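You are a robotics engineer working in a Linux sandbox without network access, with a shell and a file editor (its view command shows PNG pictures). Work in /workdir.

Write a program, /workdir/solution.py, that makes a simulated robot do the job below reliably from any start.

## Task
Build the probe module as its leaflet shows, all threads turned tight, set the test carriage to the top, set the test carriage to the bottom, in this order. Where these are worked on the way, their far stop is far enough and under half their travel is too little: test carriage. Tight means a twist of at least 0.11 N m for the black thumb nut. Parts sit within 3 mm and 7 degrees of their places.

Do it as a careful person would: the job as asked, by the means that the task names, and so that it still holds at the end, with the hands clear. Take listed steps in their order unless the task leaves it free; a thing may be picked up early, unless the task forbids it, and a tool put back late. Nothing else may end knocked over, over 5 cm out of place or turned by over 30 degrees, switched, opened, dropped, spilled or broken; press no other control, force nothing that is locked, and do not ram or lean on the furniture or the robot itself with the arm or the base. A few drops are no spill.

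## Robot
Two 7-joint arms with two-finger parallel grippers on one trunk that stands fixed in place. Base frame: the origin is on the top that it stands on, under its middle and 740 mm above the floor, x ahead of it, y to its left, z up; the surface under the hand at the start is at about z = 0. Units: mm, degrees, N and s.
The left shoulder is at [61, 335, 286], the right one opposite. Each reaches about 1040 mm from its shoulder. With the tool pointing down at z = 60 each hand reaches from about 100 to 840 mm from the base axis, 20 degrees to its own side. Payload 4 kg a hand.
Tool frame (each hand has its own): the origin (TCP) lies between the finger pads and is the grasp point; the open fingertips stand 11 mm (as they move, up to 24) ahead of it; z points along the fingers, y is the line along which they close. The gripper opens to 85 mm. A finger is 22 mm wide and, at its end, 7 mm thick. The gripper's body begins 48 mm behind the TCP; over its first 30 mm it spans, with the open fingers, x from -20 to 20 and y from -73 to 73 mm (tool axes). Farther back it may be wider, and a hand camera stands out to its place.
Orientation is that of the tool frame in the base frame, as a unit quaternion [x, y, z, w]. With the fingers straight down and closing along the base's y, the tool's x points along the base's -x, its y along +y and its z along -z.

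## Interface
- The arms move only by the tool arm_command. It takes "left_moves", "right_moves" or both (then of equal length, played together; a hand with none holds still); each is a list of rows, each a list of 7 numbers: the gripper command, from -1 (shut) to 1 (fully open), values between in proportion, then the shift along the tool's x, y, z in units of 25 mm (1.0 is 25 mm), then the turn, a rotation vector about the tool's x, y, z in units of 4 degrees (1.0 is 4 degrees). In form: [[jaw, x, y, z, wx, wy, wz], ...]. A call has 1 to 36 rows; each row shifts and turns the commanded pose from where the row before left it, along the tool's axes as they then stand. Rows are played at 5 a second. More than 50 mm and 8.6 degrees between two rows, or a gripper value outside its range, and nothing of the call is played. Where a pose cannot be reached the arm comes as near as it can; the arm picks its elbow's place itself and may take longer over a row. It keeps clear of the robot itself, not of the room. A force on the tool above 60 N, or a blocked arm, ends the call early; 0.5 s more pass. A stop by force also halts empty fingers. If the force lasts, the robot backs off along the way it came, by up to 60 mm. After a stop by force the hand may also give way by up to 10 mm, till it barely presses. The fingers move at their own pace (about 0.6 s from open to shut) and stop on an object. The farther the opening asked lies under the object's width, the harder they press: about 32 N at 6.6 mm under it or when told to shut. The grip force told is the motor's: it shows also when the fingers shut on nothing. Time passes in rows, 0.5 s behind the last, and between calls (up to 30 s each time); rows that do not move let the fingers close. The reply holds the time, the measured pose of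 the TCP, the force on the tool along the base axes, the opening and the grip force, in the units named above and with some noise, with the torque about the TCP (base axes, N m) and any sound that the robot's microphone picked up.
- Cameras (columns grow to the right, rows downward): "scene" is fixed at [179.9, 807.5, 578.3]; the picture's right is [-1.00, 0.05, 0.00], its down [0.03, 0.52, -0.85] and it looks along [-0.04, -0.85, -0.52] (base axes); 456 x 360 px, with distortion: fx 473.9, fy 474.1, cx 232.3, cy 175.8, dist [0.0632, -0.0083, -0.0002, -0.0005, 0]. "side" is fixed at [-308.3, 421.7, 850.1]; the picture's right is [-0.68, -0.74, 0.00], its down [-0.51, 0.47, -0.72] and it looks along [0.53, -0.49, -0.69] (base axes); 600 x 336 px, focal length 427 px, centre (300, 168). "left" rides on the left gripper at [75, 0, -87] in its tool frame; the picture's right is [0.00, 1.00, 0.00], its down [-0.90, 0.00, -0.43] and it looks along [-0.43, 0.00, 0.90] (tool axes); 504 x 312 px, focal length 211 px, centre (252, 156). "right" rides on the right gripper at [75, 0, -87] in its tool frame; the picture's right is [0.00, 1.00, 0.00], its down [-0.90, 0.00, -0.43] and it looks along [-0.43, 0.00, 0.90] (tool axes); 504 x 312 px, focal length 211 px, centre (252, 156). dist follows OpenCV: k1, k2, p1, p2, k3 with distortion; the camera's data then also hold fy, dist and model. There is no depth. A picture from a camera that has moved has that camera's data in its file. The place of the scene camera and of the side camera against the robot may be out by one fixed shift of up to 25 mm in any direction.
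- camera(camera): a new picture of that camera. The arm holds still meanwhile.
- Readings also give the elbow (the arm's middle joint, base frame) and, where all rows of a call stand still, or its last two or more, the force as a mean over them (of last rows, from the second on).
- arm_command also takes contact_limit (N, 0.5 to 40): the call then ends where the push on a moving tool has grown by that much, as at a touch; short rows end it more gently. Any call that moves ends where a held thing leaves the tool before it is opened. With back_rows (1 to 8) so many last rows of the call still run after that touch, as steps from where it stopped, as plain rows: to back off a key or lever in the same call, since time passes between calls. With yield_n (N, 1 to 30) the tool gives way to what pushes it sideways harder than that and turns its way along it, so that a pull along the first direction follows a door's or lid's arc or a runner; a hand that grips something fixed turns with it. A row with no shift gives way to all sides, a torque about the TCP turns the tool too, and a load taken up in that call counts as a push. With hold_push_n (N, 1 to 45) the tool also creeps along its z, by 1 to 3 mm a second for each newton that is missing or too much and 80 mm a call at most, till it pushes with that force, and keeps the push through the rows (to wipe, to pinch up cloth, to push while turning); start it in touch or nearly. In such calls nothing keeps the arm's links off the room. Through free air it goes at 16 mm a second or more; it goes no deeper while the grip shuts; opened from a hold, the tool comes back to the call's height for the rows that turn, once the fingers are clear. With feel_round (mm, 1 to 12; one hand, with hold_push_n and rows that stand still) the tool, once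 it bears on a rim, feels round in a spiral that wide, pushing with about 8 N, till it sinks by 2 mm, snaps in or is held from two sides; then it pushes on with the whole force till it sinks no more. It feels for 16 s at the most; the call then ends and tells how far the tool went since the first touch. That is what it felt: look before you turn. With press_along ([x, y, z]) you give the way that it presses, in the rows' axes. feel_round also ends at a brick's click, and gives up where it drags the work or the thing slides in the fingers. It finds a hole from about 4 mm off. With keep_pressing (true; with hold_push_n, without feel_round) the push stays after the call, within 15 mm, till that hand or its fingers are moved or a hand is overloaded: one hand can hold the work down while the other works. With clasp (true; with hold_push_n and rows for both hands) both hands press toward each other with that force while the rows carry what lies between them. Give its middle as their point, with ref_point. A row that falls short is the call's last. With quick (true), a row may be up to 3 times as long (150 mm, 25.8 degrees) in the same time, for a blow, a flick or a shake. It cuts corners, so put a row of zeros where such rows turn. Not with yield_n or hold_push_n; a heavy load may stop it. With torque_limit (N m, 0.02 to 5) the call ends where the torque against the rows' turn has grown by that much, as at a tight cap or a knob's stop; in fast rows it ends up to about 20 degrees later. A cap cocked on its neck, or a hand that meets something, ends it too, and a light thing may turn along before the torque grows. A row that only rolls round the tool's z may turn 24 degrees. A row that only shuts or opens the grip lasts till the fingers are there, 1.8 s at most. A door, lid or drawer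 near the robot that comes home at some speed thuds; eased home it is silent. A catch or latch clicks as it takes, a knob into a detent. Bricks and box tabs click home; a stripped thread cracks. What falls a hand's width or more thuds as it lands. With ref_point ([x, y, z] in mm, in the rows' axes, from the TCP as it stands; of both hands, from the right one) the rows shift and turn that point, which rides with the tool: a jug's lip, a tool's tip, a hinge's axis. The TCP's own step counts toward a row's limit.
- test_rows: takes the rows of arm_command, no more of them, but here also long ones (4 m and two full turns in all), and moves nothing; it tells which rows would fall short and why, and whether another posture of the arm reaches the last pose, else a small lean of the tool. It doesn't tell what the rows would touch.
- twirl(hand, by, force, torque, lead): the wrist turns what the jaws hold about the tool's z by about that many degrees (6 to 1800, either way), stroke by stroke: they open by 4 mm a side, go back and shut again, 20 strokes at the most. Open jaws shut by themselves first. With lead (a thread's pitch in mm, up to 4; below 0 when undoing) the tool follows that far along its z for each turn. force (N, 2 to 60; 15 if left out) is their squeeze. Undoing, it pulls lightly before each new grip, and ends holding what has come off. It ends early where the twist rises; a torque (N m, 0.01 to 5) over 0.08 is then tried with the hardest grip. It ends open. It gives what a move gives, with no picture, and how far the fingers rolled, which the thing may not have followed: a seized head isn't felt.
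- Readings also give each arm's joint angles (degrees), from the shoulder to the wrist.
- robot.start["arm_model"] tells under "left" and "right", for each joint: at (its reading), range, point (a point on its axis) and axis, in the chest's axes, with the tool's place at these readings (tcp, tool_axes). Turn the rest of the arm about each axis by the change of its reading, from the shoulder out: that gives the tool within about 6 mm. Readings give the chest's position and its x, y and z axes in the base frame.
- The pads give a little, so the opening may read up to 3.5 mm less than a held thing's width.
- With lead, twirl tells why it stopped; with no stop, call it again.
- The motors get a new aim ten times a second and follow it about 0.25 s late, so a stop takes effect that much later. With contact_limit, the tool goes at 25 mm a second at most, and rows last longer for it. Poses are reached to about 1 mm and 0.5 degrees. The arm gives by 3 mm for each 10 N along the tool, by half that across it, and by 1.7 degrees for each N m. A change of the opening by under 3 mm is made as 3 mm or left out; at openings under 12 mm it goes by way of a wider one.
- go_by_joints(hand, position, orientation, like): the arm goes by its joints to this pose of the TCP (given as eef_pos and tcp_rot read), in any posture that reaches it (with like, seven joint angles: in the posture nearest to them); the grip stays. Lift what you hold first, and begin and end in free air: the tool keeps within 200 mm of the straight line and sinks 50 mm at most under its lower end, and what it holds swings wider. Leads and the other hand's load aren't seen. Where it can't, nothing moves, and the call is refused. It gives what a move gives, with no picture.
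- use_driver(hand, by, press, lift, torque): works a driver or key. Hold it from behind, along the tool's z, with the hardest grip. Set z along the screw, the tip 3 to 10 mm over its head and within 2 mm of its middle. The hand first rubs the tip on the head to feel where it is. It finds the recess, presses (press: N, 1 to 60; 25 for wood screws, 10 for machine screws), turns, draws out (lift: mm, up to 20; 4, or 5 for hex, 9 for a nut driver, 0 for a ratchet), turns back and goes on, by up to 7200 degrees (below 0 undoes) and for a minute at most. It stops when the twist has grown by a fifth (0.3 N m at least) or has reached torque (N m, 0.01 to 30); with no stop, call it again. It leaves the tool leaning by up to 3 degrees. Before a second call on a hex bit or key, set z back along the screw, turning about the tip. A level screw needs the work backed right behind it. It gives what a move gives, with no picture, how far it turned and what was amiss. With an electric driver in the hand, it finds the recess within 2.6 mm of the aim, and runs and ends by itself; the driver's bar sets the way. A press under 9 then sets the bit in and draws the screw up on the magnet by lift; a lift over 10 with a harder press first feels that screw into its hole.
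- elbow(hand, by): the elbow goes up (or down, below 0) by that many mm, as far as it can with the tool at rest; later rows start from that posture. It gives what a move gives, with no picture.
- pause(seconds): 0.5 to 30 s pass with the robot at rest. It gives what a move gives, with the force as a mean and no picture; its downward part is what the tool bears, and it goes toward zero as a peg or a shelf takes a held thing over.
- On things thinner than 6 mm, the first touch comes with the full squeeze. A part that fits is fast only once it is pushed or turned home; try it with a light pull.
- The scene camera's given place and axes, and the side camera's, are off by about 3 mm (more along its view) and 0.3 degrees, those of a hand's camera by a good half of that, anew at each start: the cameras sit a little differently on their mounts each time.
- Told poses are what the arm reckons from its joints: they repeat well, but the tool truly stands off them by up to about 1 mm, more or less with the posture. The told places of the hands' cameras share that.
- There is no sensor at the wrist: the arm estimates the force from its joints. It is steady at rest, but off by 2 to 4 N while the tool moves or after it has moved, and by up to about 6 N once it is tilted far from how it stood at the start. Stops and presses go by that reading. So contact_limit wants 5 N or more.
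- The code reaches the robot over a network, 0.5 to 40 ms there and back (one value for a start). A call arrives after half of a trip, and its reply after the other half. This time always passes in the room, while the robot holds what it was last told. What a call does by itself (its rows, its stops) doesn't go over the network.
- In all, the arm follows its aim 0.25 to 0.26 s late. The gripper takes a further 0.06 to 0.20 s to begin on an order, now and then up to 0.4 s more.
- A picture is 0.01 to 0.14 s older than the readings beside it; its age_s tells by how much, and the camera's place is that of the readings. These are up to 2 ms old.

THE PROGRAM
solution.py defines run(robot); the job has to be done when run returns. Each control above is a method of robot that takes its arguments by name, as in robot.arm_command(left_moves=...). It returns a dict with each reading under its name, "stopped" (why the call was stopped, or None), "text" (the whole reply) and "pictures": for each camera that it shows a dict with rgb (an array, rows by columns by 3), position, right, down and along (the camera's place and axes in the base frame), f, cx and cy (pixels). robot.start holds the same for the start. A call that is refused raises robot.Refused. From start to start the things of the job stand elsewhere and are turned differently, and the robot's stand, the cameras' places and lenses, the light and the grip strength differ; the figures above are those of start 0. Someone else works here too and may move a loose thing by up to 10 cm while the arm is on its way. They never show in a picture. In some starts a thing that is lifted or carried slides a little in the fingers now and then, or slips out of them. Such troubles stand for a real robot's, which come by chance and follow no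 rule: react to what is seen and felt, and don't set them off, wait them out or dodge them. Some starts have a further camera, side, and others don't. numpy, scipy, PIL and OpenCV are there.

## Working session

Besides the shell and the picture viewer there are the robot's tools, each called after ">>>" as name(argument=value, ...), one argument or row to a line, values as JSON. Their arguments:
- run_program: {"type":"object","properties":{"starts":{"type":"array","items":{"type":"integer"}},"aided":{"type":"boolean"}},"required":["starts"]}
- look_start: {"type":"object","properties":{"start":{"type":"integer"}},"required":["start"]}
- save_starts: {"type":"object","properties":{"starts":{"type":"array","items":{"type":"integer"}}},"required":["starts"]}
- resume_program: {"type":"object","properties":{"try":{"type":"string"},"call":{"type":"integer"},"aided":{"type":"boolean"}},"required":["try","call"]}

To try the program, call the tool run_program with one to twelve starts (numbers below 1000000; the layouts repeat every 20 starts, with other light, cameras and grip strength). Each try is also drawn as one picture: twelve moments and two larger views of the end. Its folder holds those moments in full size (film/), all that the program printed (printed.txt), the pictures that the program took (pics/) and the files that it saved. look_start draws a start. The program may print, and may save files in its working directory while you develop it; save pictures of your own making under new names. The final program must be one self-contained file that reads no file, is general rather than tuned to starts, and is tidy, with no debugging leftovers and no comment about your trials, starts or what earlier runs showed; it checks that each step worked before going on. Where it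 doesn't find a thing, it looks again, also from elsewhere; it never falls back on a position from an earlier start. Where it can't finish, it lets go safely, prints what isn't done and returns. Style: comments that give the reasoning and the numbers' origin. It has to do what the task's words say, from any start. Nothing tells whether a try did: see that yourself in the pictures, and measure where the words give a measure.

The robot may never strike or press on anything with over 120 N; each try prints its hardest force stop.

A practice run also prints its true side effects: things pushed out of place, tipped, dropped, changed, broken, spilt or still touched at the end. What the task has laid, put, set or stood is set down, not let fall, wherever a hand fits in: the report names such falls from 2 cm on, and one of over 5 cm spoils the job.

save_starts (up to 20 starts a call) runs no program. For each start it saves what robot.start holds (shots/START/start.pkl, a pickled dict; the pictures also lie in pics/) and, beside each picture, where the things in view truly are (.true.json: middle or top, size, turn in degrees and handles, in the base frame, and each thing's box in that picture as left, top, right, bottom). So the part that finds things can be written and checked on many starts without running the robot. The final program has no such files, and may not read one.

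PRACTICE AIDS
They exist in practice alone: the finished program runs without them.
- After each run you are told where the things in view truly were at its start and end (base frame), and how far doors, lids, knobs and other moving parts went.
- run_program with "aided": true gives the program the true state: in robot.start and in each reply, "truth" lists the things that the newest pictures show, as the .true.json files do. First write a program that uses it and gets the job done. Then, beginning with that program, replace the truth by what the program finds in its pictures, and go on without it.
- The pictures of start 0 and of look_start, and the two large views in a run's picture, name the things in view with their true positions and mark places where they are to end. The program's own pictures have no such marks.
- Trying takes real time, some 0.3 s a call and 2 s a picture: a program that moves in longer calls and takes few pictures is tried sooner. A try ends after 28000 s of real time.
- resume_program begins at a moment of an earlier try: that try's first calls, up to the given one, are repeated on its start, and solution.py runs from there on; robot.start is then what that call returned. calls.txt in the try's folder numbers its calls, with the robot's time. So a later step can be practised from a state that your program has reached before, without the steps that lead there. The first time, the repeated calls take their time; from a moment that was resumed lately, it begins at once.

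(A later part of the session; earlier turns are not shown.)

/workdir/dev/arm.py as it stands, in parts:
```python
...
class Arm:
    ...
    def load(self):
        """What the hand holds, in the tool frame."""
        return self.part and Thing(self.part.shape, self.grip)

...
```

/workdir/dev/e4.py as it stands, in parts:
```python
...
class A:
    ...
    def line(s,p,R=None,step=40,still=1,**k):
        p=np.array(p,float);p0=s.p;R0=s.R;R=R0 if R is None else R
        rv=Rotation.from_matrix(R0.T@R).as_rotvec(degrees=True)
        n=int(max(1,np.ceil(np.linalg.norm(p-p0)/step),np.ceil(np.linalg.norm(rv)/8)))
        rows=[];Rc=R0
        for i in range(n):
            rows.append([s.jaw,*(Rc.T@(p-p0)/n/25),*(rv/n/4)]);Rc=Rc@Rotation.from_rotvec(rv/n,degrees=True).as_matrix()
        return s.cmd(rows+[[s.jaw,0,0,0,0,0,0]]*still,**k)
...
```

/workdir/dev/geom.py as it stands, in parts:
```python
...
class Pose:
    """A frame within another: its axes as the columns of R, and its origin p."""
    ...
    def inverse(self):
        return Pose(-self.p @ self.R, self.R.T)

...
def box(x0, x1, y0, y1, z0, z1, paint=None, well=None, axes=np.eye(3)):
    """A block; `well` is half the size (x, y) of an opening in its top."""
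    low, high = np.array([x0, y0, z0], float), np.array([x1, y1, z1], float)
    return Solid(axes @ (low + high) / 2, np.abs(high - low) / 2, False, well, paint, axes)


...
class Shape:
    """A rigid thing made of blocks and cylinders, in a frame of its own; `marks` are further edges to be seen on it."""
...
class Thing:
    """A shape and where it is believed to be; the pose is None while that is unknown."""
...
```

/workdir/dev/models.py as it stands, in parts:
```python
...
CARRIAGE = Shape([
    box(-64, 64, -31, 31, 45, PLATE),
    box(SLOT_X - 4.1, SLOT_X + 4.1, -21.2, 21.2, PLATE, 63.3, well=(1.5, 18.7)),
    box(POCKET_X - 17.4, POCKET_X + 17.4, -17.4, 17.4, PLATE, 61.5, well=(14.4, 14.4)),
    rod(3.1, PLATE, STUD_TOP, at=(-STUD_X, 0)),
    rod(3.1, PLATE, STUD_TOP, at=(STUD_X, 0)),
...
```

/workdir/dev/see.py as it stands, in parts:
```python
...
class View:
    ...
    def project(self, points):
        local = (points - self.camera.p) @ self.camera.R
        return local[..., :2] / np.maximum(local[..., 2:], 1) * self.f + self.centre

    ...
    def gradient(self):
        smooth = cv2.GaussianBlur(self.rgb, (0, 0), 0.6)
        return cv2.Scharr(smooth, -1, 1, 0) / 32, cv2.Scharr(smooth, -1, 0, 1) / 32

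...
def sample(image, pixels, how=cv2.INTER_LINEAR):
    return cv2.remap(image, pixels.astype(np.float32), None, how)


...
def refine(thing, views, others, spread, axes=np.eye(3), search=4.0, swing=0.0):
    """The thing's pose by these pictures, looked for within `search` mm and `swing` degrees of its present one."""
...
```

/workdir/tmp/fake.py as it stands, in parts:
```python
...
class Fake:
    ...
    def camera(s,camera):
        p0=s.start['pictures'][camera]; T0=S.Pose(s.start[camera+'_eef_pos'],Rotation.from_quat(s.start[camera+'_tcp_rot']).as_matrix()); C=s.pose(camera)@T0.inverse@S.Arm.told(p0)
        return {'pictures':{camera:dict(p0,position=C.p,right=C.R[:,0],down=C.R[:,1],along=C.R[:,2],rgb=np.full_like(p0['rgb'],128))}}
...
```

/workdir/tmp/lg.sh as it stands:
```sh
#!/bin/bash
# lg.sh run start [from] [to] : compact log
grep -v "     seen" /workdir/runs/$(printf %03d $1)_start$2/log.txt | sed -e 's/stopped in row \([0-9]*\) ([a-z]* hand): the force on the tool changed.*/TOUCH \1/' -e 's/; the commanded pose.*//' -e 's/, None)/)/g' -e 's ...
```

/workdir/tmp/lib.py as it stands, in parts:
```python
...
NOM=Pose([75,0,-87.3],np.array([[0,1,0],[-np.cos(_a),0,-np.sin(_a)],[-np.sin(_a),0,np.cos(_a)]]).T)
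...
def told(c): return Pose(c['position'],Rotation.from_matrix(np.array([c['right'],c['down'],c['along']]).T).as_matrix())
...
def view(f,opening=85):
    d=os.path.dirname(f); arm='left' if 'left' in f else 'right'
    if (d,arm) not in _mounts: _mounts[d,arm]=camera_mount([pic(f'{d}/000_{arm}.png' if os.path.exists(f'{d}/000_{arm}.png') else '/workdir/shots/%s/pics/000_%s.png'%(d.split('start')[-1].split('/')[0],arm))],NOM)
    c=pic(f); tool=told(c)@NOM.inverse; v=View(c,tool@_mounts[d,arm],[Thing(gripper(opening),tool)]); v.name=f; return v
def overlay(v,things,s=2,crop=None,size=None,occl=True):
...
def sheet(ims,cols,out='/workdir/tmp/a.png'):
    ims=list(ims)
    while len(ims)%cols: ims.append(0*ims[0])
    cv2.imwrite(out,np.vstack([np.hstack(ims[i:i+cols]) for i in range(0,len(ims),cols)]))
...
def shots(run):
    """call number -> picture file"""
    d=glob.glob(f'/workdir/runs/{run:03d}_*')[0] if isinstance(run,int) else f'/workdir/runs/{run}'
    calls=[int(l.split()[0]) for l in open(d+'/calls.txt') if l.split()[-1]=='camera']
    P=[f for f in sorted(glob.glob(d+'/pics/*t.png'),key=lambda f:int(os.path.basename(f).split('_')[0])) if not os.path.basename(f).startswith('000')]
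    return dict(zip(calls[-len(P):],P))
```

```bash
cd /workdir; W=230 tmp/lg.sh 22 10 | grep -v "big\|TOUCH\|ease" | sed -n 3,100p
```

```text
85#35] PLAN guide bush [462.8 151.5 9.7] 0 0 0.82 right yaw -135 lean 0 open 36 cost 9.2 tipped None [50. 51. -0. 55. 0. 74. -5.] [([462, 151, 10], 0, -166.0)]
128#42] PLAN guide bush [462.9 150.3 9.3] 0 0 0.88 right yaw -135 lean 0 open 36 cost 7.9 tipped None [50. 51. -0. 56. 0. 74. -5.] [([462, 151, 10], 0, -166.0)]
134#44] near [-0.4 0.1 -0.4] 0.86 [462.5 150.4 8.9] 0.0 -0.0 [([462, 151, 10], 0, -166.0)]
139#47] shut 22.1 38.5 [0.1 0.1 0.4] [-1. 2. 0.8]
139#48] in hand 0.74 [-0.4 0. 0. ] 0.0 0.73 [-0.6 0. 0.3] 0.2 0.71 w 22.1 true [([-0.45, -0.35, -1.15], 0)]
139#48] grip [-0.4 0. 0. ]
143#51] in hand 0.7 [-0.3 0.1 0. ] -0.0 0.67 [-1.3 -0.1 1.1] -2.2 0.72 w 22.1 true [([0.22, -0.75, -1.12], 0)]
143#51] PLACE guide bush yaw 0 cost 9.3 [50. 32. 0. 86. -0. 62. 130.]
152#55] in hand 0.47 [-0.6 0. -0. ] 0.0 0.53 [-0. 0. -0.5] 1.4 0.55 w 22.1 true [([0.05, -0.39, -1.08], 0)]
153#57] in hand 0.6 [-0.4 0.1 -0. ] -0.0 0.58 [-0.4 0.1 -0.3] -1.3 0.59 w 22.1 true [([0.43, 0.13, -0.79], 0)]
153#57] stand [-0.4 0.3 0.1] [345.4 55.4 0.1] 0.1 0.7
160#59] insert [-0.1 -0. 9. ] [-1.5 -1.1 1.1]
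163#60] nudge [-0. 0.2 9. ] [-2.2 -2.3 6.8]
163#61] > arm_command the right tool went since the first touch: [-0.3, 0, -10] | stopped in row 3 (right hand): it sank and bears again, or is held from two sides
165#61] feel [-0.3 0.3 -1. ] [1.3 -2.8 0.2]
168#64] press [-0.3 0.3 -1. ] [-1.1 -6.5 13.7]
175#72] stand [-0.2 -0. 0.1] [345.2 55.4 0.3] 0.02 0.68
175#72] CHECK guide bush [-0.3 0.3 -0.4] 0.86 [320.8 55.3 55.3] [([321, 55, 55], 0, -31.0)]
175#72] STEP 11
175#72] PLAN plunger [214.6 276.5 28.8] 0 0 0.52 right yaw 0 lean 0 open 32 cost 3.1 tipped None [76. 49. -0. 53. 0. 77. 104.] [([214, 277, 28], 0, -95.0)]
181#76] PLAN plunger [214.3 277.3 27.8] 0 0 0.67 right yaw 0 lean 0 open 32 cost 2.6 tipped None [76. 49. -0. 53. 0. 77. 104.] [([214, 277, 28], 0, -95.0)]
184#78] near [-0.2 -0.3 -0.6] 0.62 [214.1 276.9 27.2] 0.0 0.0 [([214, 277, 28], 0, -95.0)]
189#81] shut 17.9 39.2 [-0. 0.2 -0.3] [-0.7 0. -1.3]
189#82] in hand 0.35 [-0.2 0.1 0. ] 0.0 0.34 [-0.9 0.1 3.7] 2.3 0.36 w 17.9 true [([0.12, -0.09, -0.73], 0)]
189#82] grip [-0.2 0. 0. ]
193#85] in hand 0.51 [-0.1 -0.2 0. ] -0.0 0.53 [-2. -0.2 3.1] -0.0 0.54 w 17.9 true [([0.63, -0.09, -0.64], 0)]
193#85] PLACE plunger yaw 0 cost 5.4 [50. 31. 0. 84. -0. 65. 130.]
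196#88] in hand 0.31 [-0. -0.3 0. ] -0.0 0.31 [-1.8 -0.2 2.2] -0.5 0.33 w 17.9 true [([0.48, -0.37, -0.76], 0)]
198#90] in hand 0.33 [0. -0.4 0. ] -0.0 0.33 [-1.9 -0.2 3.6] 0.4 0.34 w 17.9 true [([0.67, 0.07, -0.77], 0)]
198#90] stand [0.2 -0.1 -0.1] [345.4 55.3 0.1] 0.04 0.68
206#92] insert [0.2 -0.2 -0.4] [-0.1 -2.6 4.3]
207#93] press [0.3 -0.1 -0.5] [-0.2 -2.5 4.2]
215#101] stand [0.1 0.1 -0.3] [345.6 55.4 -0.2] 0.01 0.65
215#101] CHECK plunger [-0.3 -0.1 -2.3] 0.76 [321.3 55.4 58.5] [([321, 55, 59], 0, -95.0)]
215#101] STEP 10
215#101] PLAN spring [201.8 77.3 16.9] 0 0 0.6 right yaw 0 lean 0 open 26 cost 1.1 tipped None [71. 26. 0. 103. -0. 51. 109.] [([201, 78, 17], 0, 51.0)]
221#105] PLAN spring [201.6 78.3 17. ] 0 0 0.81 right yaw 0 lean 0 open 26 cost 0.7 tipped None [71. 27. 0. 103. -0. 51. 109.] [([201, 78, 17], 0, 51.0)]
224#107] near [0. 0.1 0.1] 0.82 [201.6 78.4 17. ] 0.0 -0.0 [([201, 78, 17], 0, 51.0)]
229#110] shut 12.0 39.3 [-0.4 -0.2 -0. ] [1.2 1.2 -0.3]
229#111] in hand 0.45 [-0.1 -0. -0. ] 0.0 0.45 [-1.4 -0.1 2.4] 2.2 0.5 w 12.0 true [([0.6 , -0.16, -0.15], 0)]
229#111] grip [-0.1 -0. -0. ]
233#114] in hand 0.42 [0.1 0.1 0. ] -0.0 0.42 [-0.6 0. 0.9] -0.6 0.44 w 12.0 true [([0.42, -0.66, -0.64], 0)]
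233#114] PLACE spring yaw 0 cost 1.3 [50. 32. 0. 86. -0. 61. 130.]
237#118] in hand 0.41 [-0. -0. 0.] -0.0 0.41 [-1.7 -0.1 3. ] 1.8 0.46 w 12.0 true [([0.63, -0.48, -0.04], 0)]
238#120] in hand 0.21 [0.1 0.2 0. ] -0.0 0.24 [-2.2 -0.1 3.7] -1.6 0.36 w 12.0 true [([1. , -0.03, -0.26], 0)]
238#120] stand [-0. -0.2 -0.3] [345.5 55.2 -0.5] -0.06 0.69
244#122] insert [0.2 -0. 0.1] [-0.4 -1.7 7. ]
246#123] press [0.2 -0. 0.1] [-0.1 -1.2 4.9]
253#131] stand [0.1 0. 0.4] [345.7 55.2 -0.1] -0.01 0.66
253#131] CHECK spring [0. -0.2 -0.7] 0.55 [321.3 55.2 91.9] [([321, 55, 92], 0, 50.0)]
253#131] STEP 9
253#131] PLAN sensor board [397.2 178. 20.3] 0 -8 0.57 right yaw -8 lean 0 open 50 cost 1.2 tipped None [56. 48. -0. 60. 0. 72. 115.] [([396, 179, 20], 0, -98.0)]
259#136] PLAN sensor board [396.4 178.8 20.3] 0 -4 0.39 right yaw -4 lean 0 open 50 cost 2.4 tipped None [56. 48. -0. 60. 0. 72. 119.] [([396, 179, 20], 0, -98.0)]
262#138] near [0.7 -0.1 -0.2] 0.44 [397.1 178.7 20.1] 0.0 -7.9 [([396, 179, 20], 0, -98.0)]
267#141] shut 36.1 38.8 [0.1 -0.3 -0. ] [0.5 -1.1 -2.5]
267#142] in hand 0.29 [0.3 0.1 -0. ] -0.0 0.32 [-1. 0.1 1.6] -0.2 0.37 w 36.1 true [([1.21, -0.31, 0.42], 0)]
267#142] grip [0.3 0. -0. ]
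270#145] in hand 0.57 [0.7 -0. 0. ] 0.0 0.69 [-0.5 0. 2.3] -0.4 0.63 w 36.1 true [([1.18, -0.28, 0.59], 0)]
270#145] PLACE sensor board yaw 0 cost 0.7 [50. 32. 0. 86. -0. 62. 130.]
274#149] in hand 0.44 [0.8 0. -0. ] 0.0 0.53 [1. 0. -0.1] 0.6 0.51 w 36.1 true [([1.03, -0.35, 0.71], 0)]
275#151] in hand 0.45 [0.7 -0. -0. ] 0.0 0.5 [0.1 -0. 1.2] 1.2 0.47 w 36.1 true [([1.09, -0.69, 0.51], 0)]
275#151] stand [-0.2 0.2 -0.3] [345.4 55.5 -0.3] -0.02 0.7
281#153] insert [-0.1 -0.4 9.7] [0.2 0.4 1.2]
283#154] nudge [0.1 -0.1 9.6] [-0.5 -0.7 6.7]
283#155] > arm_command the right tool went since the first touch: [-3, 0.2, -8.9] | stopped in row 3 (right hand): it sank and bears again, or is held from two sides
288#155] feel [-3. 0.2 0.6] [-0.9 -1.1 -0.5]
291#158] press [-2.9 0.3 0.6] [-4.1 -4.9 14.6]
295#161] PLACE sensor board yaw 0 cost 0.2 [50. 32. 0. 86. -0. 62. 130.]
297#164] in hand 0.45 [0.7 0.1 -0. ] 0.0 0.53 [1. 0.1 -0.4] 0.4 0.5 w 36.1 true [([1.23, -0.58, 0.38], 0)]
298#166] in hand 0.44 [0.5 -0. -0. ] 0.0 0.48 [0.1 -0. 0.9] 0.8 0.46 w 36.1 true [([0.75, -0.2 , -0.11], 0)]
298#166] stand [-0. 0.1 0.1] [345.4 55.6 -0.3] -0.04 0.71
304#168] insert [0.6 0.6 9.7] [0. 0.2 0. ]
306#169] nudge [0.7 0.7 9.6] [-0.8 0.1 6.8]
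306#170] > arm_command the right tool went since the first touch: [3.2, 1.7, -8.9] | stopped in row 3 (right hand): it sank and bears again, or is held from two sides
311#170] feel [4.2 2.4 0.8] [-1.4 0.3 -0.4]
314#173] press [4.2 2.9 0.7] [-3.4 -4.8 15.8]
318#176] PLACE sensor board yaw 0 cost 0.2 [50. 32. 0. 86. -0. 62. 130.]
320#179] in hand 0.44 [0.8 0. -0. ] 0.0 0.52 [0.9 0. -0.1] 0.6 0.49 w 36.1 true [([1.27, 0.27, 0.67], 0)]
321#181] in hand 0.42 [0.6 -0.1 -0. ] 0.0 0.46 [-0.5 0. 2. ] 1.0 0.47 w 36.1 true [([0.43, -0.26, 0.64], 0)]
321#181] stand [-0. -0.4 0.1] [345.4 55.2 -0.2] -0.01 0.7
328#183] insert [-0.3 0.3 9.8] [-0.1 -0.8 -1.4]
330#184] nudge [-0. 0.7 9.7] [-1. -1.4 7.2]
330#185] > arm_command the right tool went since the first touch: [-3.3, -0.4, -8.9] | stopped in row 3 (right hand): it sank and bears again, or is held from two sides
334#185] feel [-3.1 0.2 0.7] [0.2 -0.3 0. ]
337#188] press [-3.1 0.6 0.6] [-2.6 -4.1 15. ]
341#191] ASIDE [186. 54. 42.] 0 0 [72. 26. 0. 109. 0. 45. 108.]
345#195] in hand 0.6 [0.6 0. -0. ] 0.0 0.72 [-0.7 0. 2.4] -0.5 0.66 w 36.1 true [([1. , 0.33, 0.12], 0)]
345#195] ASIDE [186. 134. 42.] 0 0 [75. 34. -0. 94. 0. 52. 105.]
349#198] in hand 0.6 [0.4 0. -0. ] 0.0 0.68 [-0.9 0. 2.7] -0.6 0.7 w 36.1 true [([0.47, 0.05, 0.6 ], 0)]
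349#198] ASIDE [186. 174. 42.] 0 0 [76. 38. -0. 86. 0. 56. 104.]
355#200] down [0. -0.2 0.5] [-0.4 -1.8 -1.5]
360#204] TROUBLE it did not end up in its place
360#204] PLAN sensor board [185.4 174.5 20. ] 0 0 0.52 right yaw 0 lean 0 open 50 cost 0.5 tipped None [76. 36. -0. 84. 0. 60. 104.] [([185, 134, 109], 0, -90.0)]
363#207] PLAN sensor board [167.3 174.6 1.4] 91 -180 0.64 none [([167, 174, 2], 90, -90.0)]
363#207] INSPECT [167. 175. 1.] right 0 0 0.7
366#210] PLAN sensor board [167.2 174.3 2. ] 90 180 0.59 none [([167, 174, 2], 90, -90.0)]
366#210] INSPECT [167. 174. 2.] right 0 0 1.0
370#213] PLAN sensor board [167.5 174.4 0.9] 92 180 0.67 none [([167, 174, 2], 90, -90.0)]
```

```bash
cd /workdir; ls runs; grep -l -i "board" runs/0[01]*/*.txt | head -20; sed -n 1,101p dev/e6.py | cut -c1-220
```

```text
002_start0
003_start0
004_start0
005_start0
006_start0
008_start0
009_start0
010_start0
011_start0
012_start0
013_start0
014_start0
015_start0
016_start0
017_start0
018_start0
018_start1
018_start10
018_start11
018_start2
018_start3
018_start4
018_start5
018_start6
018_start7
018_start8
018_start9
019_start12
019_start13
019_start14
019_start15
019_start16
019_start17
019_start18
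019_start19
020_start0
021_start0
021_start10
022_start0
022_start10
runs/008_start0/printed.txt

import json,glob,time,pickle
np.set_printoptions(precision=2,suppress=True,linewidth=170)
NAMES={'brass guide bush':BUSH,'red probe plunger':PLUNGER,'blue coil spring':SPRING,'green sensor board':BOARD,'small square motor':MOTOR,'spacer tube':TUBE,'white module cover':COVER,'yellow encoder wheel':WHEEL,'black
class Job:
    def __init__(s,robot,start):
        s.link=Link(robot); s.link.start=s.link.readings=pickle.load(open(f'/workdir/shots/{start}/start.pkl','rb')); s.arms=[Arm(s.link,n) for n in('left','right')]
        if 'left_eef_pos' in robot.start: s.link.readings=robot.start
        else: s.link.call('pause',seconds=.5)
        for a in s.arms: a.aim=a.pose; a.asked=min(85,a.opening)
        T={}
        for f in glob.glob(f'/workdir/shots/{start}/pics/*.true.json'):
            for t in json.load(open(f))['things']: T[t['name']+str(t['centre'])]=t
        T=list(T.values()); get=lambda n:[t for t in T if t['name']==n]
        c=get('test carriage')[0]['centre']; S=Pose([c[0]-69.7,c[1]+2,0])
        s.carriage=Thing(CARRIAGE,S); l=get('probe module leaflet')[0]
        s.fixed=[s.carriage,Thing(COLUMN,S),Thing(WALL,S),Thing(MAST,Pose()),Thing(LEAFLET,Pose([*l['centre'][:2],0],turn(UP,l['yaw']+90.))@Pose([-96.5,0,0]))]+[Thing(ARM_FOOT,Pose(a.chain.shoulder)) for a in s.arms]
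        s.parts=[]
        for n,k in NAMES.items():
            for t in get(n): s.parts.append(Part(k,Pose([*t['centre'][:2],0],turn(UP,t['yaw']+(90. if k in(COVER,BOARD) else 0.)))))
        s.fixed.append(Thing(HOLDER,[p for p in s.parts if p.kind is BOARD][0].pose))
        s.active=None
    def log(s,*a): print(f"[{s.link.readings['time']:6.1f}]",*a)
    def things(s,*but): return [t for t in s.fixed+s.parts if t.pose is not None and t not in but]
    def around(s,arm,*but): return s.things(*but)+[t for a in s.arms if a is not arm for t in a.as_things()]
    def park(s,arm):
        travel(arm,np.array([0,-10,0,65,0,105,140.]),s.around(arm))
    def use(s,arm):
        if s.active is not arm:
            s.park([a for a in s.arms if a is not arm][0]); s.active=arm
    def grasp_pose(s,part,R):
        k=part.kind; down=-R[2,2]; side=abs(R[2,0]); g=part.pose@np.array([0,0,k.low])
        c=g+UP*(10*down+11*side); return Pose(c-R[:,2]*(fingertip(k.width)-10),R)
    def plan_pick(s,part,pitches=(0,)):
        k=part.kind; yaws=np.arange(0,360,15.) if not k.period else part.pose.yaw+k.heading+np.arange(0,360,min(k.period,180))
        opening=int(max(k.width+14,16)); things=s.things(part); opts=[]
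        G=[(pt,s.grasp_pose(part,pointing(y,pt*1.))) for y in yaws for pt in pitches]
        routes=[]
        for pt,g in G:
            hover=g@Pose([0,0,-max(45,75-g.p[2]+fingertip(k.width))]); routes.append([hover@Pose([-70,0,-10]) if pt==0 else hover,hover,g])
        for arm in s.arms:
            q,c=reach(arm,routes,things)
            opts+=[(c[i]+abs(G[i][0])/5+(0 if arm is s.active else 4),i,arm,q[i]) for i in range(len(G)) if np.isfinite(c[i])]
        opts.sort(key=lambda o:o[0]); best=None
        for c,i,arm,q in opts:
            if best and c>best[0]: break
            a,h,g=routes[i]; gap=hand_gaps(gripper(opening),h.way_to(g,15,8),things).min(); high=hand_gaps(gripper(opening),[a]+a.way_to(h,25,8),s.things()).min()
            if gap<1.5 or high<6: continue
            c+=max(0,8-clearance(gripper(opening),[g],things)[0])
            if not best or c<best[0]: best=(c,arm,q,routes[i],opening,gap)
        return best
    def pick(s,part,pitches=(0,)):
        t0=time.time(); c,arm,q,(a,h,g),opening,gap=s.plan_pick(part,pitches); s.log('PICK',part.kind.name,arm.name,'yaw',round(g.yaw),'tilt',round(180-g.tilt),'q',q.round(),'gap',round(gap,1),'cpu',round(time.time()-t0,
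        s.use(arm); travel(arm,q,s.around(arm)); s.log('there',arm.pose.p-a.p)
        arm.asked=opening; arm.play([],rest=3); s.log('settled',arm.pose.p-a.p,arm.opening); v=[arm.look()]
        if a is not h: arm.slide(h); v.append(arm.look())
        old=part.pose; rel=old.inverse@g
        for vv in v: p,m=refine(part,[vv],s.things(part),[3,3,.01,.01,.01,3 if part.kind.period else .01]); s.log('  single',p.p-old.p,round(p.yaw-old.yaw,2),round(m,2))
        part.pose,m=refine(part,v,s.things(part),[3,3,.7,.01,.01,3 if part.kind.period else .01]); s.log('  both',part.pose.p-old.p,round(m,2))
        g=part.pose@rel; near=g@Pose([0,0,-25]); arm.slide(near); s.log('near',arm.pose.p-near.p)
        st=arm.play(near.way_to(g,5,8),contact_limit=8); s.log('down',st,arm.pose.p-g.p,arm.reading('wrist_force'))
        arm.grip=arm.pose.inverse@part.pose; arm.grip=Pose(arm.grip.p*[1,0,1],(g.inverse@part.pose).R)
        st=arm.set_opening(0); s.log('shut',st,arm.opening,arm.reading('gripper_force'),arm.pose.p-g.p,arm.reading('wrist_force'))
        arm.part=part; part.pose=None
        if g.tilt>175: arm.slide(arm.pose.shifted([0,0,25]),pace=(8,8)); arm.slide(h.shifted([0,0,30]))
        else: arm.slide(g.shifted([0,0,4]),h.shifted([0,0,4]),pace=(10,8)); arm.slide(h.shifted([0,0,60]))
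        s.inhand(arm,arm.look()); return arm
    def inhand(s,arm,v):
        t=Thing(arm.part.shape,v.tool@arm.grip); out=[]
        for sp in([3,.5,.01,.01,.01,.01],[3,.5,3,.01,3,.01]):
            p,m=refine(t,[v],[],sp,v.tool.R); d=v.tool.inverse@p; out+=[d.p-arm.grip.p,Rotation.from_matrix(d.R@arm.grip.R.T).as_rotvec(degrees=True)[1].round(1),round(m,2)]
        s.log('  in hand',*out,'w',arm.opening)
    def place(s,arm,x):
        part=arm.part;k=part.kind; yaws=np.arange(0,360,k.period or 7.5); things=s.things()
        def route(y):
            seat=s.carriage.pose@Pose([x,0,k.seat],turn(UP,y*1.)); t=seat@arm.grip.inverse; h=t.shifted([0,0,146-k.seat]); return [h.shifted([(35 if x<10 else -30)-x,0,0]),h,t]
        routes=[route(y) for y in yaws]; q,c=reach(arm,routes,things); opening=int(max(k.width+7,12)); best=None
        for i in np.argsort(c)[:np.isfinite(c).sum()]:
            a,h,t=routes[i]; gap=hand_gaps(gripper(opening),[a,h]+h.way_to(t,15,8),things).min(); cc=c[i]+max(0,8-gap)+abs(wrap(t.yaw))/30
            if gap>.3 and(not best or cc<best[0]): best=(cc,i,gap)
        _,i,gap=best; a,h,t=routes[i]; s.log('PLACE yaw',round(t.yaw),'q',q[i].round(),'gap',round(gap,1))
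        travel(arm,q[i],s.around(arm)); arm.play([],rest=1); v=[arm.look()]; arm.slide(h); v.append(arm.look())
        for vv in v: s.inhand(arm,vv); vv.own.append(Thing(part.shape,vv.tool@arm.grip))
        S=s.carriage.pose; others=s.things(s.carriage)
        for vv in v: p,m=refine(s.carriage,[vv],others,[1,1,.01,.01,.01,.2]); s.log('  stand single',p.p-S.p,round(p.yaw,2),round(m,2))
        p,m=refine(s.carriage,v,others,[1,1,.7,.01,.01,.2]); s.log('  stand both',p.p-S.p,round(p.yaw,2),round(m,2))
        t=p@S.inverse@t; up=lambda z:t.shifted([0,0,z]); d=k.mouth-k.seat
        arm.slide(up(max(d+5,82 if k is COVER else 0))); s.log('over',arm.pose.p-t.p); arm.look()
        P=[arm.aim]
        for z,st in((d+2,4),(d-3,1.5),(2,4),(-2,1.2)): P+=P[-1].way_to(up(z),st,8)
        if k is NUT: P=[arm.aim]+arm.aim.way_to(up(d-6),1.2,8)
        st=arm.play(P[1:],contact_limit=8); s.log('insert',st,arm.pose.p-t.p,arm.reading('wrist_force'),s.link.readings['text'][-200:] if st else '')
        if k is NUT: return t,opening
        if arm.pose.p[2]-t.p[2]>2:
            arm.look(); st=arm.play([],rest=3,hold_push_n=k.push+4,feel_round=4); s.log('feel',st,arm.pose.p-t.p,arm.reading('wrist_force'),s.link.readings['text'])
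        st=arm.play([],rest=5,hold_push_n=k.push); s.log('press',st,arm.pose.p-t.p,arm.reading('wrist_force'),arm.opening,s.link.readings['text'] if k is BUSH else '')
        F=arm.reading('wrist_force'); arm.slide(arm.pose.shifted([0,0,max(0,F[2]-2)*.3])); s.log('ease',arm.pose.p-t.p,arm.reading('wrist_force'))
        arm.set_opening(opening); s.log('open',arm.pose.p-t.p,arm.reading('wrist_force'),arm.opening); arm.part=None
        part.pose=S@Pose([x,0,k.seat],turn(UP,yaws[i]*1.)); part.seated=True
        arm.slide(up(30),pace=(10,8)); arm.slide(Pose([*t.p[:2],175],t.R)); v=arm.look()
        p,m=refine(part,[v],s.things(part),[2,2,2,.01,.01,.01]); s.log('  seated',p.p-part.pose.p,round(m,2))
```

```bash
cd /workdir; grep -i -A22 "PICK sensor" runs/008_start0/printed.txt | cut -c1-260; cd tmp; export OMP_NUM_THREADS=1; cat > t33.py <<'E'
from lib import *
def top(v,S,z,x0,x1,y0,y1,s=16):
    yy,xx=np.meshgrid(np.arange(y1,y0,-1/s),np.arange(x1,x0,-1/s))
    P=S@np.stack([xx,yy,0*xx+z],-1).reshape(-1,3)
    im=sample(v.rgb,v.project(P).reshape(*yy.shape,2),cv2.INTER_CUBIC).clip(0,255)
    im=(255*(im[...,::-1]/255)**.8).astype(np.uint8).copy()
    for x in range(int(x0),int(x1)+1): cv2.line(im,(0,int((x1-x)*s)),(8 if x%5 else 25,int((x1-x)*s)),(0,0,255))
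    for y in range(int(y0),int(y1)+1): cv2.line(im,(int((y1-y)*s),0),(int((y1-y)*s),8 if y%5 else 25),(0,0,255))
    return im
S=shots('022_start10'); ims=[]
St=Pose([345.4,55.4,0])
for c in (70,72,129,131,149,151):
    v=view(S[c],85); print(c,(St.inverse@v.camera.p).round()); ims.append(top(v,St,63.3,-10,10,-25,25,13))
sheet(ims,2)
E
python t33.py
```

```text
[  95.1] PICK sensor board right yaw 23 tilt 0 q [ 56.  68.  -0.  27.   0.  85. 146.] gap 7.0 cpu 0.0
[  99.9] there [-0.04 -0.05 -0.17]
[ 101.4] settled [-0.04  0.05 -0.07] 50.1
[ 102.6]   single [-0.   -0.88 -0.  ] -0.16 0.68
[ 102.6]   single [-0.44 -1.17 -0.  ] -0.84 0.65
[ 102.6]   both [ 0.04 -0.95 -1.  ] 0.66
[ 103.7] near [ 0.86 -0.65 -1.07]
[ 105.4] down None [-0.34  0.65  0.33] [0.7 0.1 4.5]
[ 107.0] shut None 36.0 32.1 [-0.34  0.65  0.43] [0.7 0.1 4.5]
[ 109.6]   in hand [-0.49  0.58  0.  ] -0.0 0.61 [-1.23  0.67  0.96] -0.1 0.6 w 36.0
[ 109.6] PLACE yaw 0 q [ 55.  28.   0.  92.  -0.  60. 125.] gap 10.9
[ 115.2]   in hand [-0.62  0.59 -0.  ] 0.0 0.53 [-0.9   0.54  0.53] 0.3 0.53 w 36.0
[ 115.2]   in hand [-0.66  0.61  0.  ] -0.0 0.54 [-0.49  0.58 -0.32] -0.2 0.53 w 36.0
[ 115.2]   stand single [-0.16  0.16 -0.  ] -0.18 0.76
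[ 115.2]   stand single [ 0.  0. -0.] -0.18 0.78
[ 115.2]   stand both [-0.05  0.1  -0.17] -0.21 0.77
[ 116.5] over [ 0.02 -0.23 13.87]
[ 118.4] insert stopped in row 7 (right hand): the force on the tool changed by as much as was asked; the commanded pose now lies on the row's line, as far along as the tool got [-0.08  1.37  9.47] [ 2.  -0.5  1.5] .0], [0.0, 1.0, 0.0], [0.0, 0.0, 1.0]]
stopped in row 7 (right hand): the force on the tool changed by as much as was asked; the commanded pose now lies on the row's line, as far along as the tool got
[ 125.5] feel stopped in row 3 (right hand): it sank and bears again, or is held from two sides; the commanded pose is now the measured one [ 0.92 -2.33  0.37] [ 0.1 -1.   1.4] time: 125.5
left_eef_pos: [350.2, 328.5, 590.1]
left_tcp_rot: [-0.338, 0.925, -0.058, 0.162]
left_wrist_force: [-2.1, -0.1, -0.9]
70 [-100.   -1.  269.]
72 [-41.  -1. 269.]
129 [-99.  -1. 267.]
131 [-40.  -1. 266.]
149 [-39.  -1. 274.]
151 [-74.  -2. 274.]
```

View /workdir/tmp/a.png

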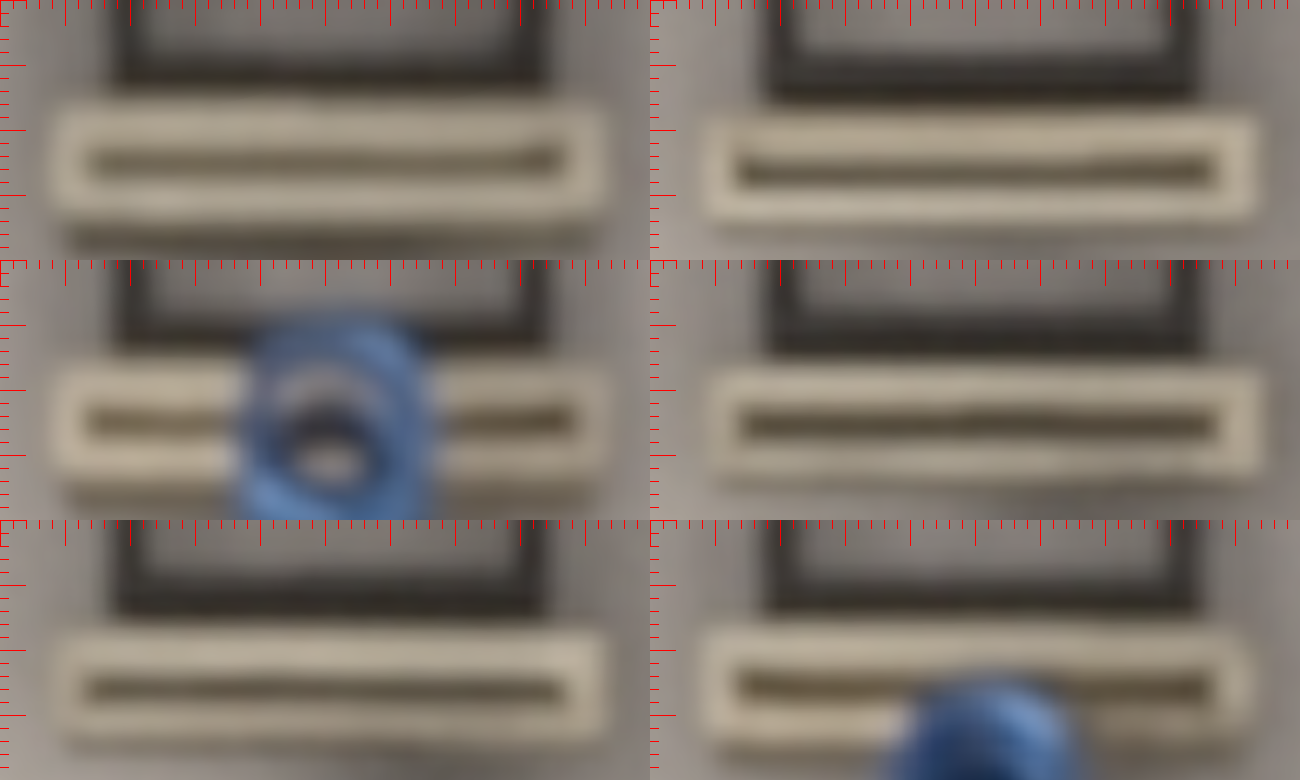

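```bash
cd /workdir/tmp; export OMP_NUM_THREADS=1; cat > t34.py <<'E'
from lib import *
st=pickle.load(open('/workdir/shots/10/start.pkl','rb'))
T=Pose(st['right_eef_pos'],Rotation.from_quat(st['right_tcp_rot']).as_matrix()); N=T.inverse@told(st['pictures']['right']); print(N.p,Rotation.from_matrix(N.R.T@NOM.R).as_rotvec(degrees=True))
S=shots('022_start10'); ims=[]
C=Thing(CARRIAGE,Pose([345.4,55.4,0]))
V=[view(S[c],85) for c in (70,72)]
print(refine(C,V,[],[1.1,1.1,.7,.01,.01,.2],search=1.6).p)
crop=Thing(Shape([box(-30,40,-25,25,55,60)]),C.pose)
for v in V: ims.append(overlay(v,[C],crop=crop,size=640))
S=shots('020_start0'); C=Thing(CARRIAGE,Pose([295,55,0]));crop.pose=C.pose
for c in (175,177): ims.append(overlay(view(S[c],85),[C],crop=crop,size=640))
sheet(ims,2)
E
python t34.py; grep -h -o "green sensor board middle [^;]*" ../runs/00[89]*/*.txt ../runs/01[0-7]*/*.txt | sort | uniq -c; ls ../runs/008_start0
```

```text
[ 74.8   -0.25 -87.5 ] [ 0.07  0.05 -0.05]
[345.53  54.99   0.45]
calls.txt
film
film.png
pics
printed.txt
solution.py
```

View /workdir/tmp/a.png

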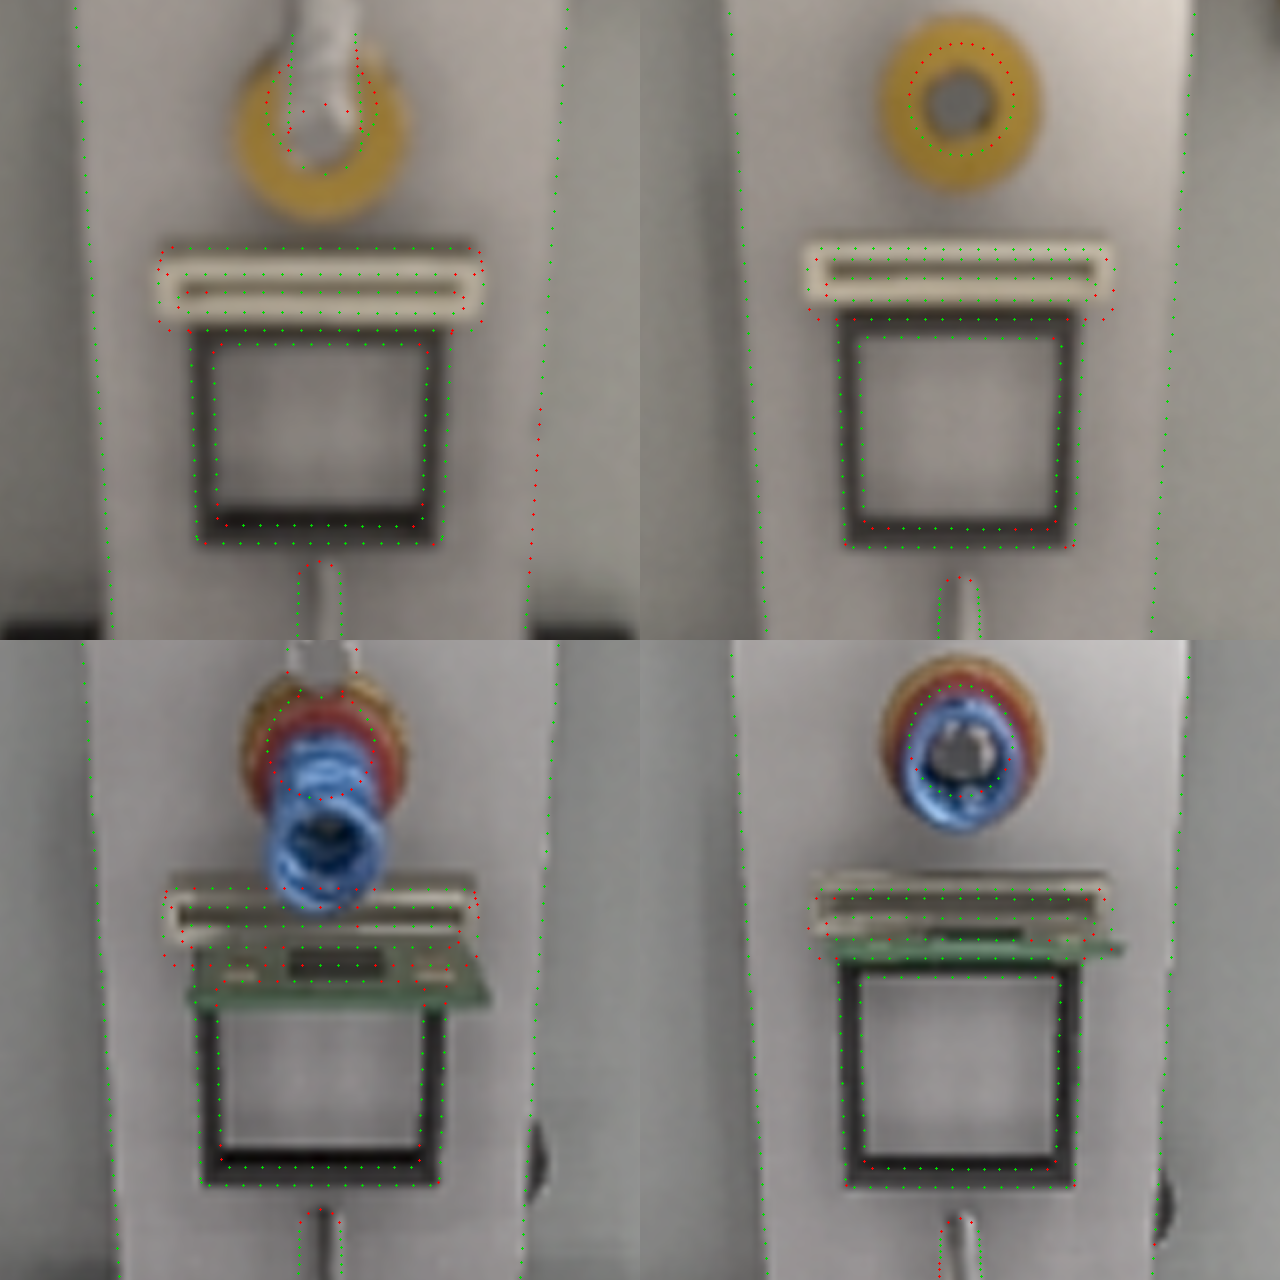

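```bash
cd /workdir/tmp; export OMP_NUM_THREADS=1; cat > t35.py <<'E'
from lib import *
rest=Shape(CARRIAGE.solids[:1]+CARRIAGE.solids[2:],2.5)
import matplotlib; matplotlib.use('Agg')
E
python -c "import matplotlib" ; cat > t35.py <<'E'
from lib import *
rest=Shape(CARRIAGE.solids[:1]+CARRIAGE.solids[2:],2.5)
np.set_printoptions(precision=1)
for run,x0,pairs in (('022_start10',345.3,[(55,57),(70,72),(99,101),(129,131),(149,151)]),('020_start0',295.3,[(49,51),(62,64),(89,91),(116,118),(163,165)])):
    S=shots(run)
    for pr in pairs:
        if pr[0] not in S or pr[1] not in S: continue
        V=[view(S[c],85) for c in pr]; P=refine(Thing(rest,Pose([x0,55.2,0])),V,[],[1.1,1.1,.7,.01,.01,.2],search=1.6)
        for v in V:
            out=[]
            xs=np.arange(-10,5,.1); prof=np.mean([sample(v.rgb,v.project(P@np.stack([xs,0*xs+y,0*xs+64],1))[None],cv2.INTER_CUBIC)[0].mean(1) for y in (-16,-14,-12,12,14,16)],0)
            g=np.gradient(prof); pk=[(round(xs[i],1),round(g[i]*10)) for i in range(1,len(xs)-1) if abs(g[i])>=abs(g[i-1]) and abs(g[i])>abs(g[i+1]) and abs(g[i])>.8]
            ys=np.arange(-24,24,.1); prof=np.mean([sample(v.rgb,v.project(P@np.stack([0*ys+x,ys,0*ys+64],1))[None],cv2.INTER_CUBIC)[0].mean(1) for x in (-3.5,-3,-2.5)],0)
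            g=np.gradient(prof); pk2=[(round(ys[i],1),round(g[i]*10)) for i in range(1,len(ys)-1) if abs(g[i])>=abs(g[i-1]) and abs(g[i])>abs(g[i+1]) and abs(g[i])>.8 and abs(ys[i])>16]
            print(P.p,(P.inverse@v.camera.p).round()[[0,2]],[(float(a),b) for a,b in pk],[float(a) for a,b in pk2])
E
python t35.py
```

```text
[345.6  55.    0.2] [-40. 269.] [(-8.8, -21), (-7.1, 38), (-4.4, -59), (-2.6, 59), (-2.1, 45), (0.3, -40), (1.2, -64), (1.7, -45), (2.0, -45), (3.7, 11)] [-21.8, -21.6, -20.8, -17.9, -17.1, 18.3, 18.6, 19.1, 19.9]
[345.6  55.    0.2] [-99. 269.] [(-7.6, 27), (-7.2, 27), (-6.8, 29), (-6.5, 25), (-5.0, -26), (-4.6, -31), (-4.3, -33), (-4.0, -28), (-2.6, 27), (-2.3, 34), (-2.0, 35), (-1.7, 28), (-1.4, 19), (0.5, -30), (0.7, -30), (1.0, -32), (1.3, -40), (1.6, -52), (1.9, -44), (2.4, -31), (2.7, -30), (4.6, 9)] [-21.3, -19.3, -18.4, -17.3, 17.2, 18.2, 21.3]
[345.5  55.    0.4] [-100.  268.] [(-9.9, -15), (-7.7, 40), (-7.1, 32), (-6.7, 28), (-5.2, -26), (-4.9, -32), (-4.6, -37), (-4.2, -38), (-2.0, 37), (0.7, -33), (1.0, -32), (1.8, -51), (2.6, -28), (2.9, -27)] [-21.8, -21.0, -18.8, -17.8, -16.8, 17.7, 18.8, 21.7]
[345.5  55.    0.4] [-41. 268.] [(-9.2, -15), (-7.2, 39), (-4.9, -61), (-3.0, 37), (-2.5, 40), (-2.2, 46), (-1.3, 18), (-0.1, -28), (0.7, -61), (1.2, -45), (1.7, -51), (2.6, -15), (3.2, 10), (3.4, 10), (4.6, 8)] [-22.0, -21.1, -18.3, -17.4, -16.4, 17.9, 18.9, 19.2, 19.4, 19.7, 21.1, 21.3]
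[345.7  55.    0.1] [-100.  293.] [(-8.6, 27), (-7.9, 43), (-7.7, 43), (-5.1, -35), (-4.9, -34), (-2.6, 32), (-2.4, 32), (-0.1, -27), (1.0, -51), (1.2, -51), (1.6, -38), (2.3, -32), (4.7, 13)] [-22.0, -21.6, -21.2, -20.9, -18.6, -18.4, -17.9, -17.4, 17.8, 18.5, 18.9, 21.0, 21.3]
[345.7  55.    0.1] [-40. 293.] [(-8.7, -14), (-6.8, 32), (-6.5, 27), (-4.8, -47), (-4.5, -46), (-4.2, -45), (-2.0, 49), (-1.0, 24), (1.3, -60), (2.2, -44), (4.3, 9)] [-21.3, -19.3, -18.3, -17.3, -16.2, 17.6, 18.7, 19.1, 19.6, 21.5]
[345.8  54.8   0.2] [-100.  266.] [(-9.9, -10), (-7.8, 35), (-5.2, -31), (-4.8, -37), (-4.6, -38), (-2.1, 42), (0.5, -36), (0.8, -34), (1.2, -38), (1.5, -48), (1.7, -49), (2.0, -37), (2.6, -24), (2.8, -24), (3.8, 9), (4.3, 8), (4.6, 9)] [-21.2, -19.4, -18.4, -17.4, 17.9, 18.9, 21.7]
[345.8  54.8   0.2] [-40. 266.] [(-8.6, -15), (-7.0, 30), (-5.1, -35), (-4.3, -47), (-2.5, 46), (-2.1, 40), (-1.5, 50), (0.4, -39), (1.2, -66), (1.9, -44), (2.2, -45), (3.9, 10)] [-21.6, -21.4, -20.9, -18.9, -18.0, -17.1, 17.8, 18.7, 19.6, 21.1, 21.3]
[345.8  55.1  -0.1] [-39. 274.] [(-9.0, -10), (-7.1, 24), (-5.4, -26), (-4.4, -42), (-2.6, 53), (-1.8, 40), (0.3, -41), (1.2, -60), (2.1, -41), (4.1, 9)] [-21.9, -21.6, -21.0, -18.0, -17.1, 18.0, 19.0, 19.8, 21.4]
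[345.8  55.1  -0.1] [-75. 274.] [(-7.4, 28), (-4.8, -40), (-1.9, 48), (0.5, -37), (1.5, -58), (2.5, -32), (4.8, 13)] [-21.2, -20.6, -18.2, -17.2, 17.8, 18.5, 19.5, 21.5]
[295.7  55.3  -0.4] [-40. 269.] [(-8.7, -28), (-8.0, -26), (-6.8, 106), (-5.1, -77), (-4.9, -80), (-4.7, -82), (-3.5, -26), (-2.4, 61), (-1.9, 78), (-1.7, 74), (-0.7, 42), (0.6, -99), (0.9, -115), (1.1, -117), (1.9, -43), (2.8, 22), (3.4, 16)] [-22.7, -22.1, -20.9, -19.2, -18.3, -17.6, 17.9, 19.1, 21.0, 21.2, 22.4]
[295.7  55.3  -0.4] [-99. 269.] [(-9.7, -23), (-6.9, 62), (-6.5, 60), (-4.3, -87), (-4.1, -84), (-2.0, 75), (-1.8, 78), (-1.5, 72), (1.0, -72), (1.2, -70), (1.5, -63), (1.8, -57), (2.1, -54), (4.3, 16), (4.6, 17)] [-22.5, -21.3, -21.0, -19.5, -18.0, -16.3, 17.0, 18.2, 19.2, 21.0, 23.3]
[295.7  55.3  -0.3] [-97. 269.] [(-9.8, -17), (-9.4, -17), (-6.9, 97), (-5.1, -90), (-4.8, -95), (-2.3, 61), (-1.9, 64), (-1.6, 65), (-1.4, 64), (1.0, -98), (3.1, 25)] [-21.0, -19.8, -17.9, -16.8, -16.3, -16.1, 16.5, 17.7, 18.6, 19.6, 21.3, 22.6, 23.7]
[295.7  55.3  -0.3] [-38. 269.] [(-8.3, -26), (-6.8, 49), (-4.9, -71), (-2.1, 68), (0.8, -87), (1.4, -74), (3.1, 22)] [-22.5, -21.5, -21.2, -20.9, -20.0, -18.8, -18.0, -17.2, 17.1, 17.6, 18.1, 19.2, 19.5, 20.7, 20.9, 21.2, 21.4, 21.7]
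[295.2  55.4  -0.3] [-98. 293.] [(-9.9, -24), (-9.7, -27), (-9.4, -28), (-9.2, -25), (-8.3, 9), (-6.7, 93), (-6.5, 91), (-4.7, -77), (-4.5, -75), (-2.2, 57), (-2.0, 57), (-0.8, 41), (1.4, -84), (1.7, -88), (3.9, 30)] [-21.6, -21.3, -19.5, -19.0, -18.5, -17.3, 16.2, 16.9, 18.0, 18.3, 18.6, 19.0, 20.8, 21.2]
[295.2  55.4  -0.3] [-39. 293.] [(-7.8, -11), (-6.6, 51), (-5.1, -35), (-4.0, -48), (-2.1, 57), (-1.0, 38), (0.8, -82), (1.0, -83), (2.0, -40), (3.8, 15)] [-22.6, -21.4, -21.1, -20.7, -19.1, -17.7, 18.3, 19.0, 20.9]
[295.7  55.2  -0.2] [-98. 267.] [(-9.9, -21), (-7.3, 68), (-7.1, 68), (-4.6, -78), (-2.3, 70), (-2.0, 68), (0.6, -68), (0.8, -69), (1.1, -61), (1.3, -56), (1.7, -52), (3.9, 14), (4.2, 14)] [-20.2, -18.2, -17.2, 16.3, 17.1, 18.1, 19.1, 20.9, 23.1]
[295.7  55.2  -0.2] [-38. 268.] [(-8.7, -30), (-8.5, -30), (-8.0, -18), (-6.9, 109), (-4.7, -81), (-3.6, -20), (-2.3, 65), (-2.1, 68), (-0.7, 29), (0.7, -92), (1.0, -96), (1.9, -32), (2.7, 14), (3.3, 13)] [-20.9, -19.6, -17.9, -17.6, -16.6, 17.5, 18.5, 19.3, 20.8]
[294.6  54.9   0. ] [-38. 277.] [(-8.6, -29), (-6.7, 53), (-4.5, -54), (-2.3, 61), (-1.6, 60), (0.6, -78), (0.9, -71), (1.3, -82), (3.1, 29)] [-21.2, -20.8, -19.2, -18.0, -17.7, -16.6, 17.2, 17.9, 19.1, 20.6, 22.4]
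[294.6  54.9   0. ] [-73. 276.] [(-9.3, -33), (-6.8, 103), (-5.0, -95), (-4.7, -94), (-2.1, 85), (-1.8, 85), (0.8, -91), (1.1, -101), (1.4, -95), (3.2, 34), (3.4, 35), (4.4, -9)] [-22.2, -20.8, -19.4, -18.2, -17.6, -16.4, 17.9, 18.1, 19.7, 21.2, 22.5]Traceback (most recent call last):
  File "<string>", line 1, in <module>
    import matplotlib
ModuleNotFoundError: No module named 'matplotlib'
```

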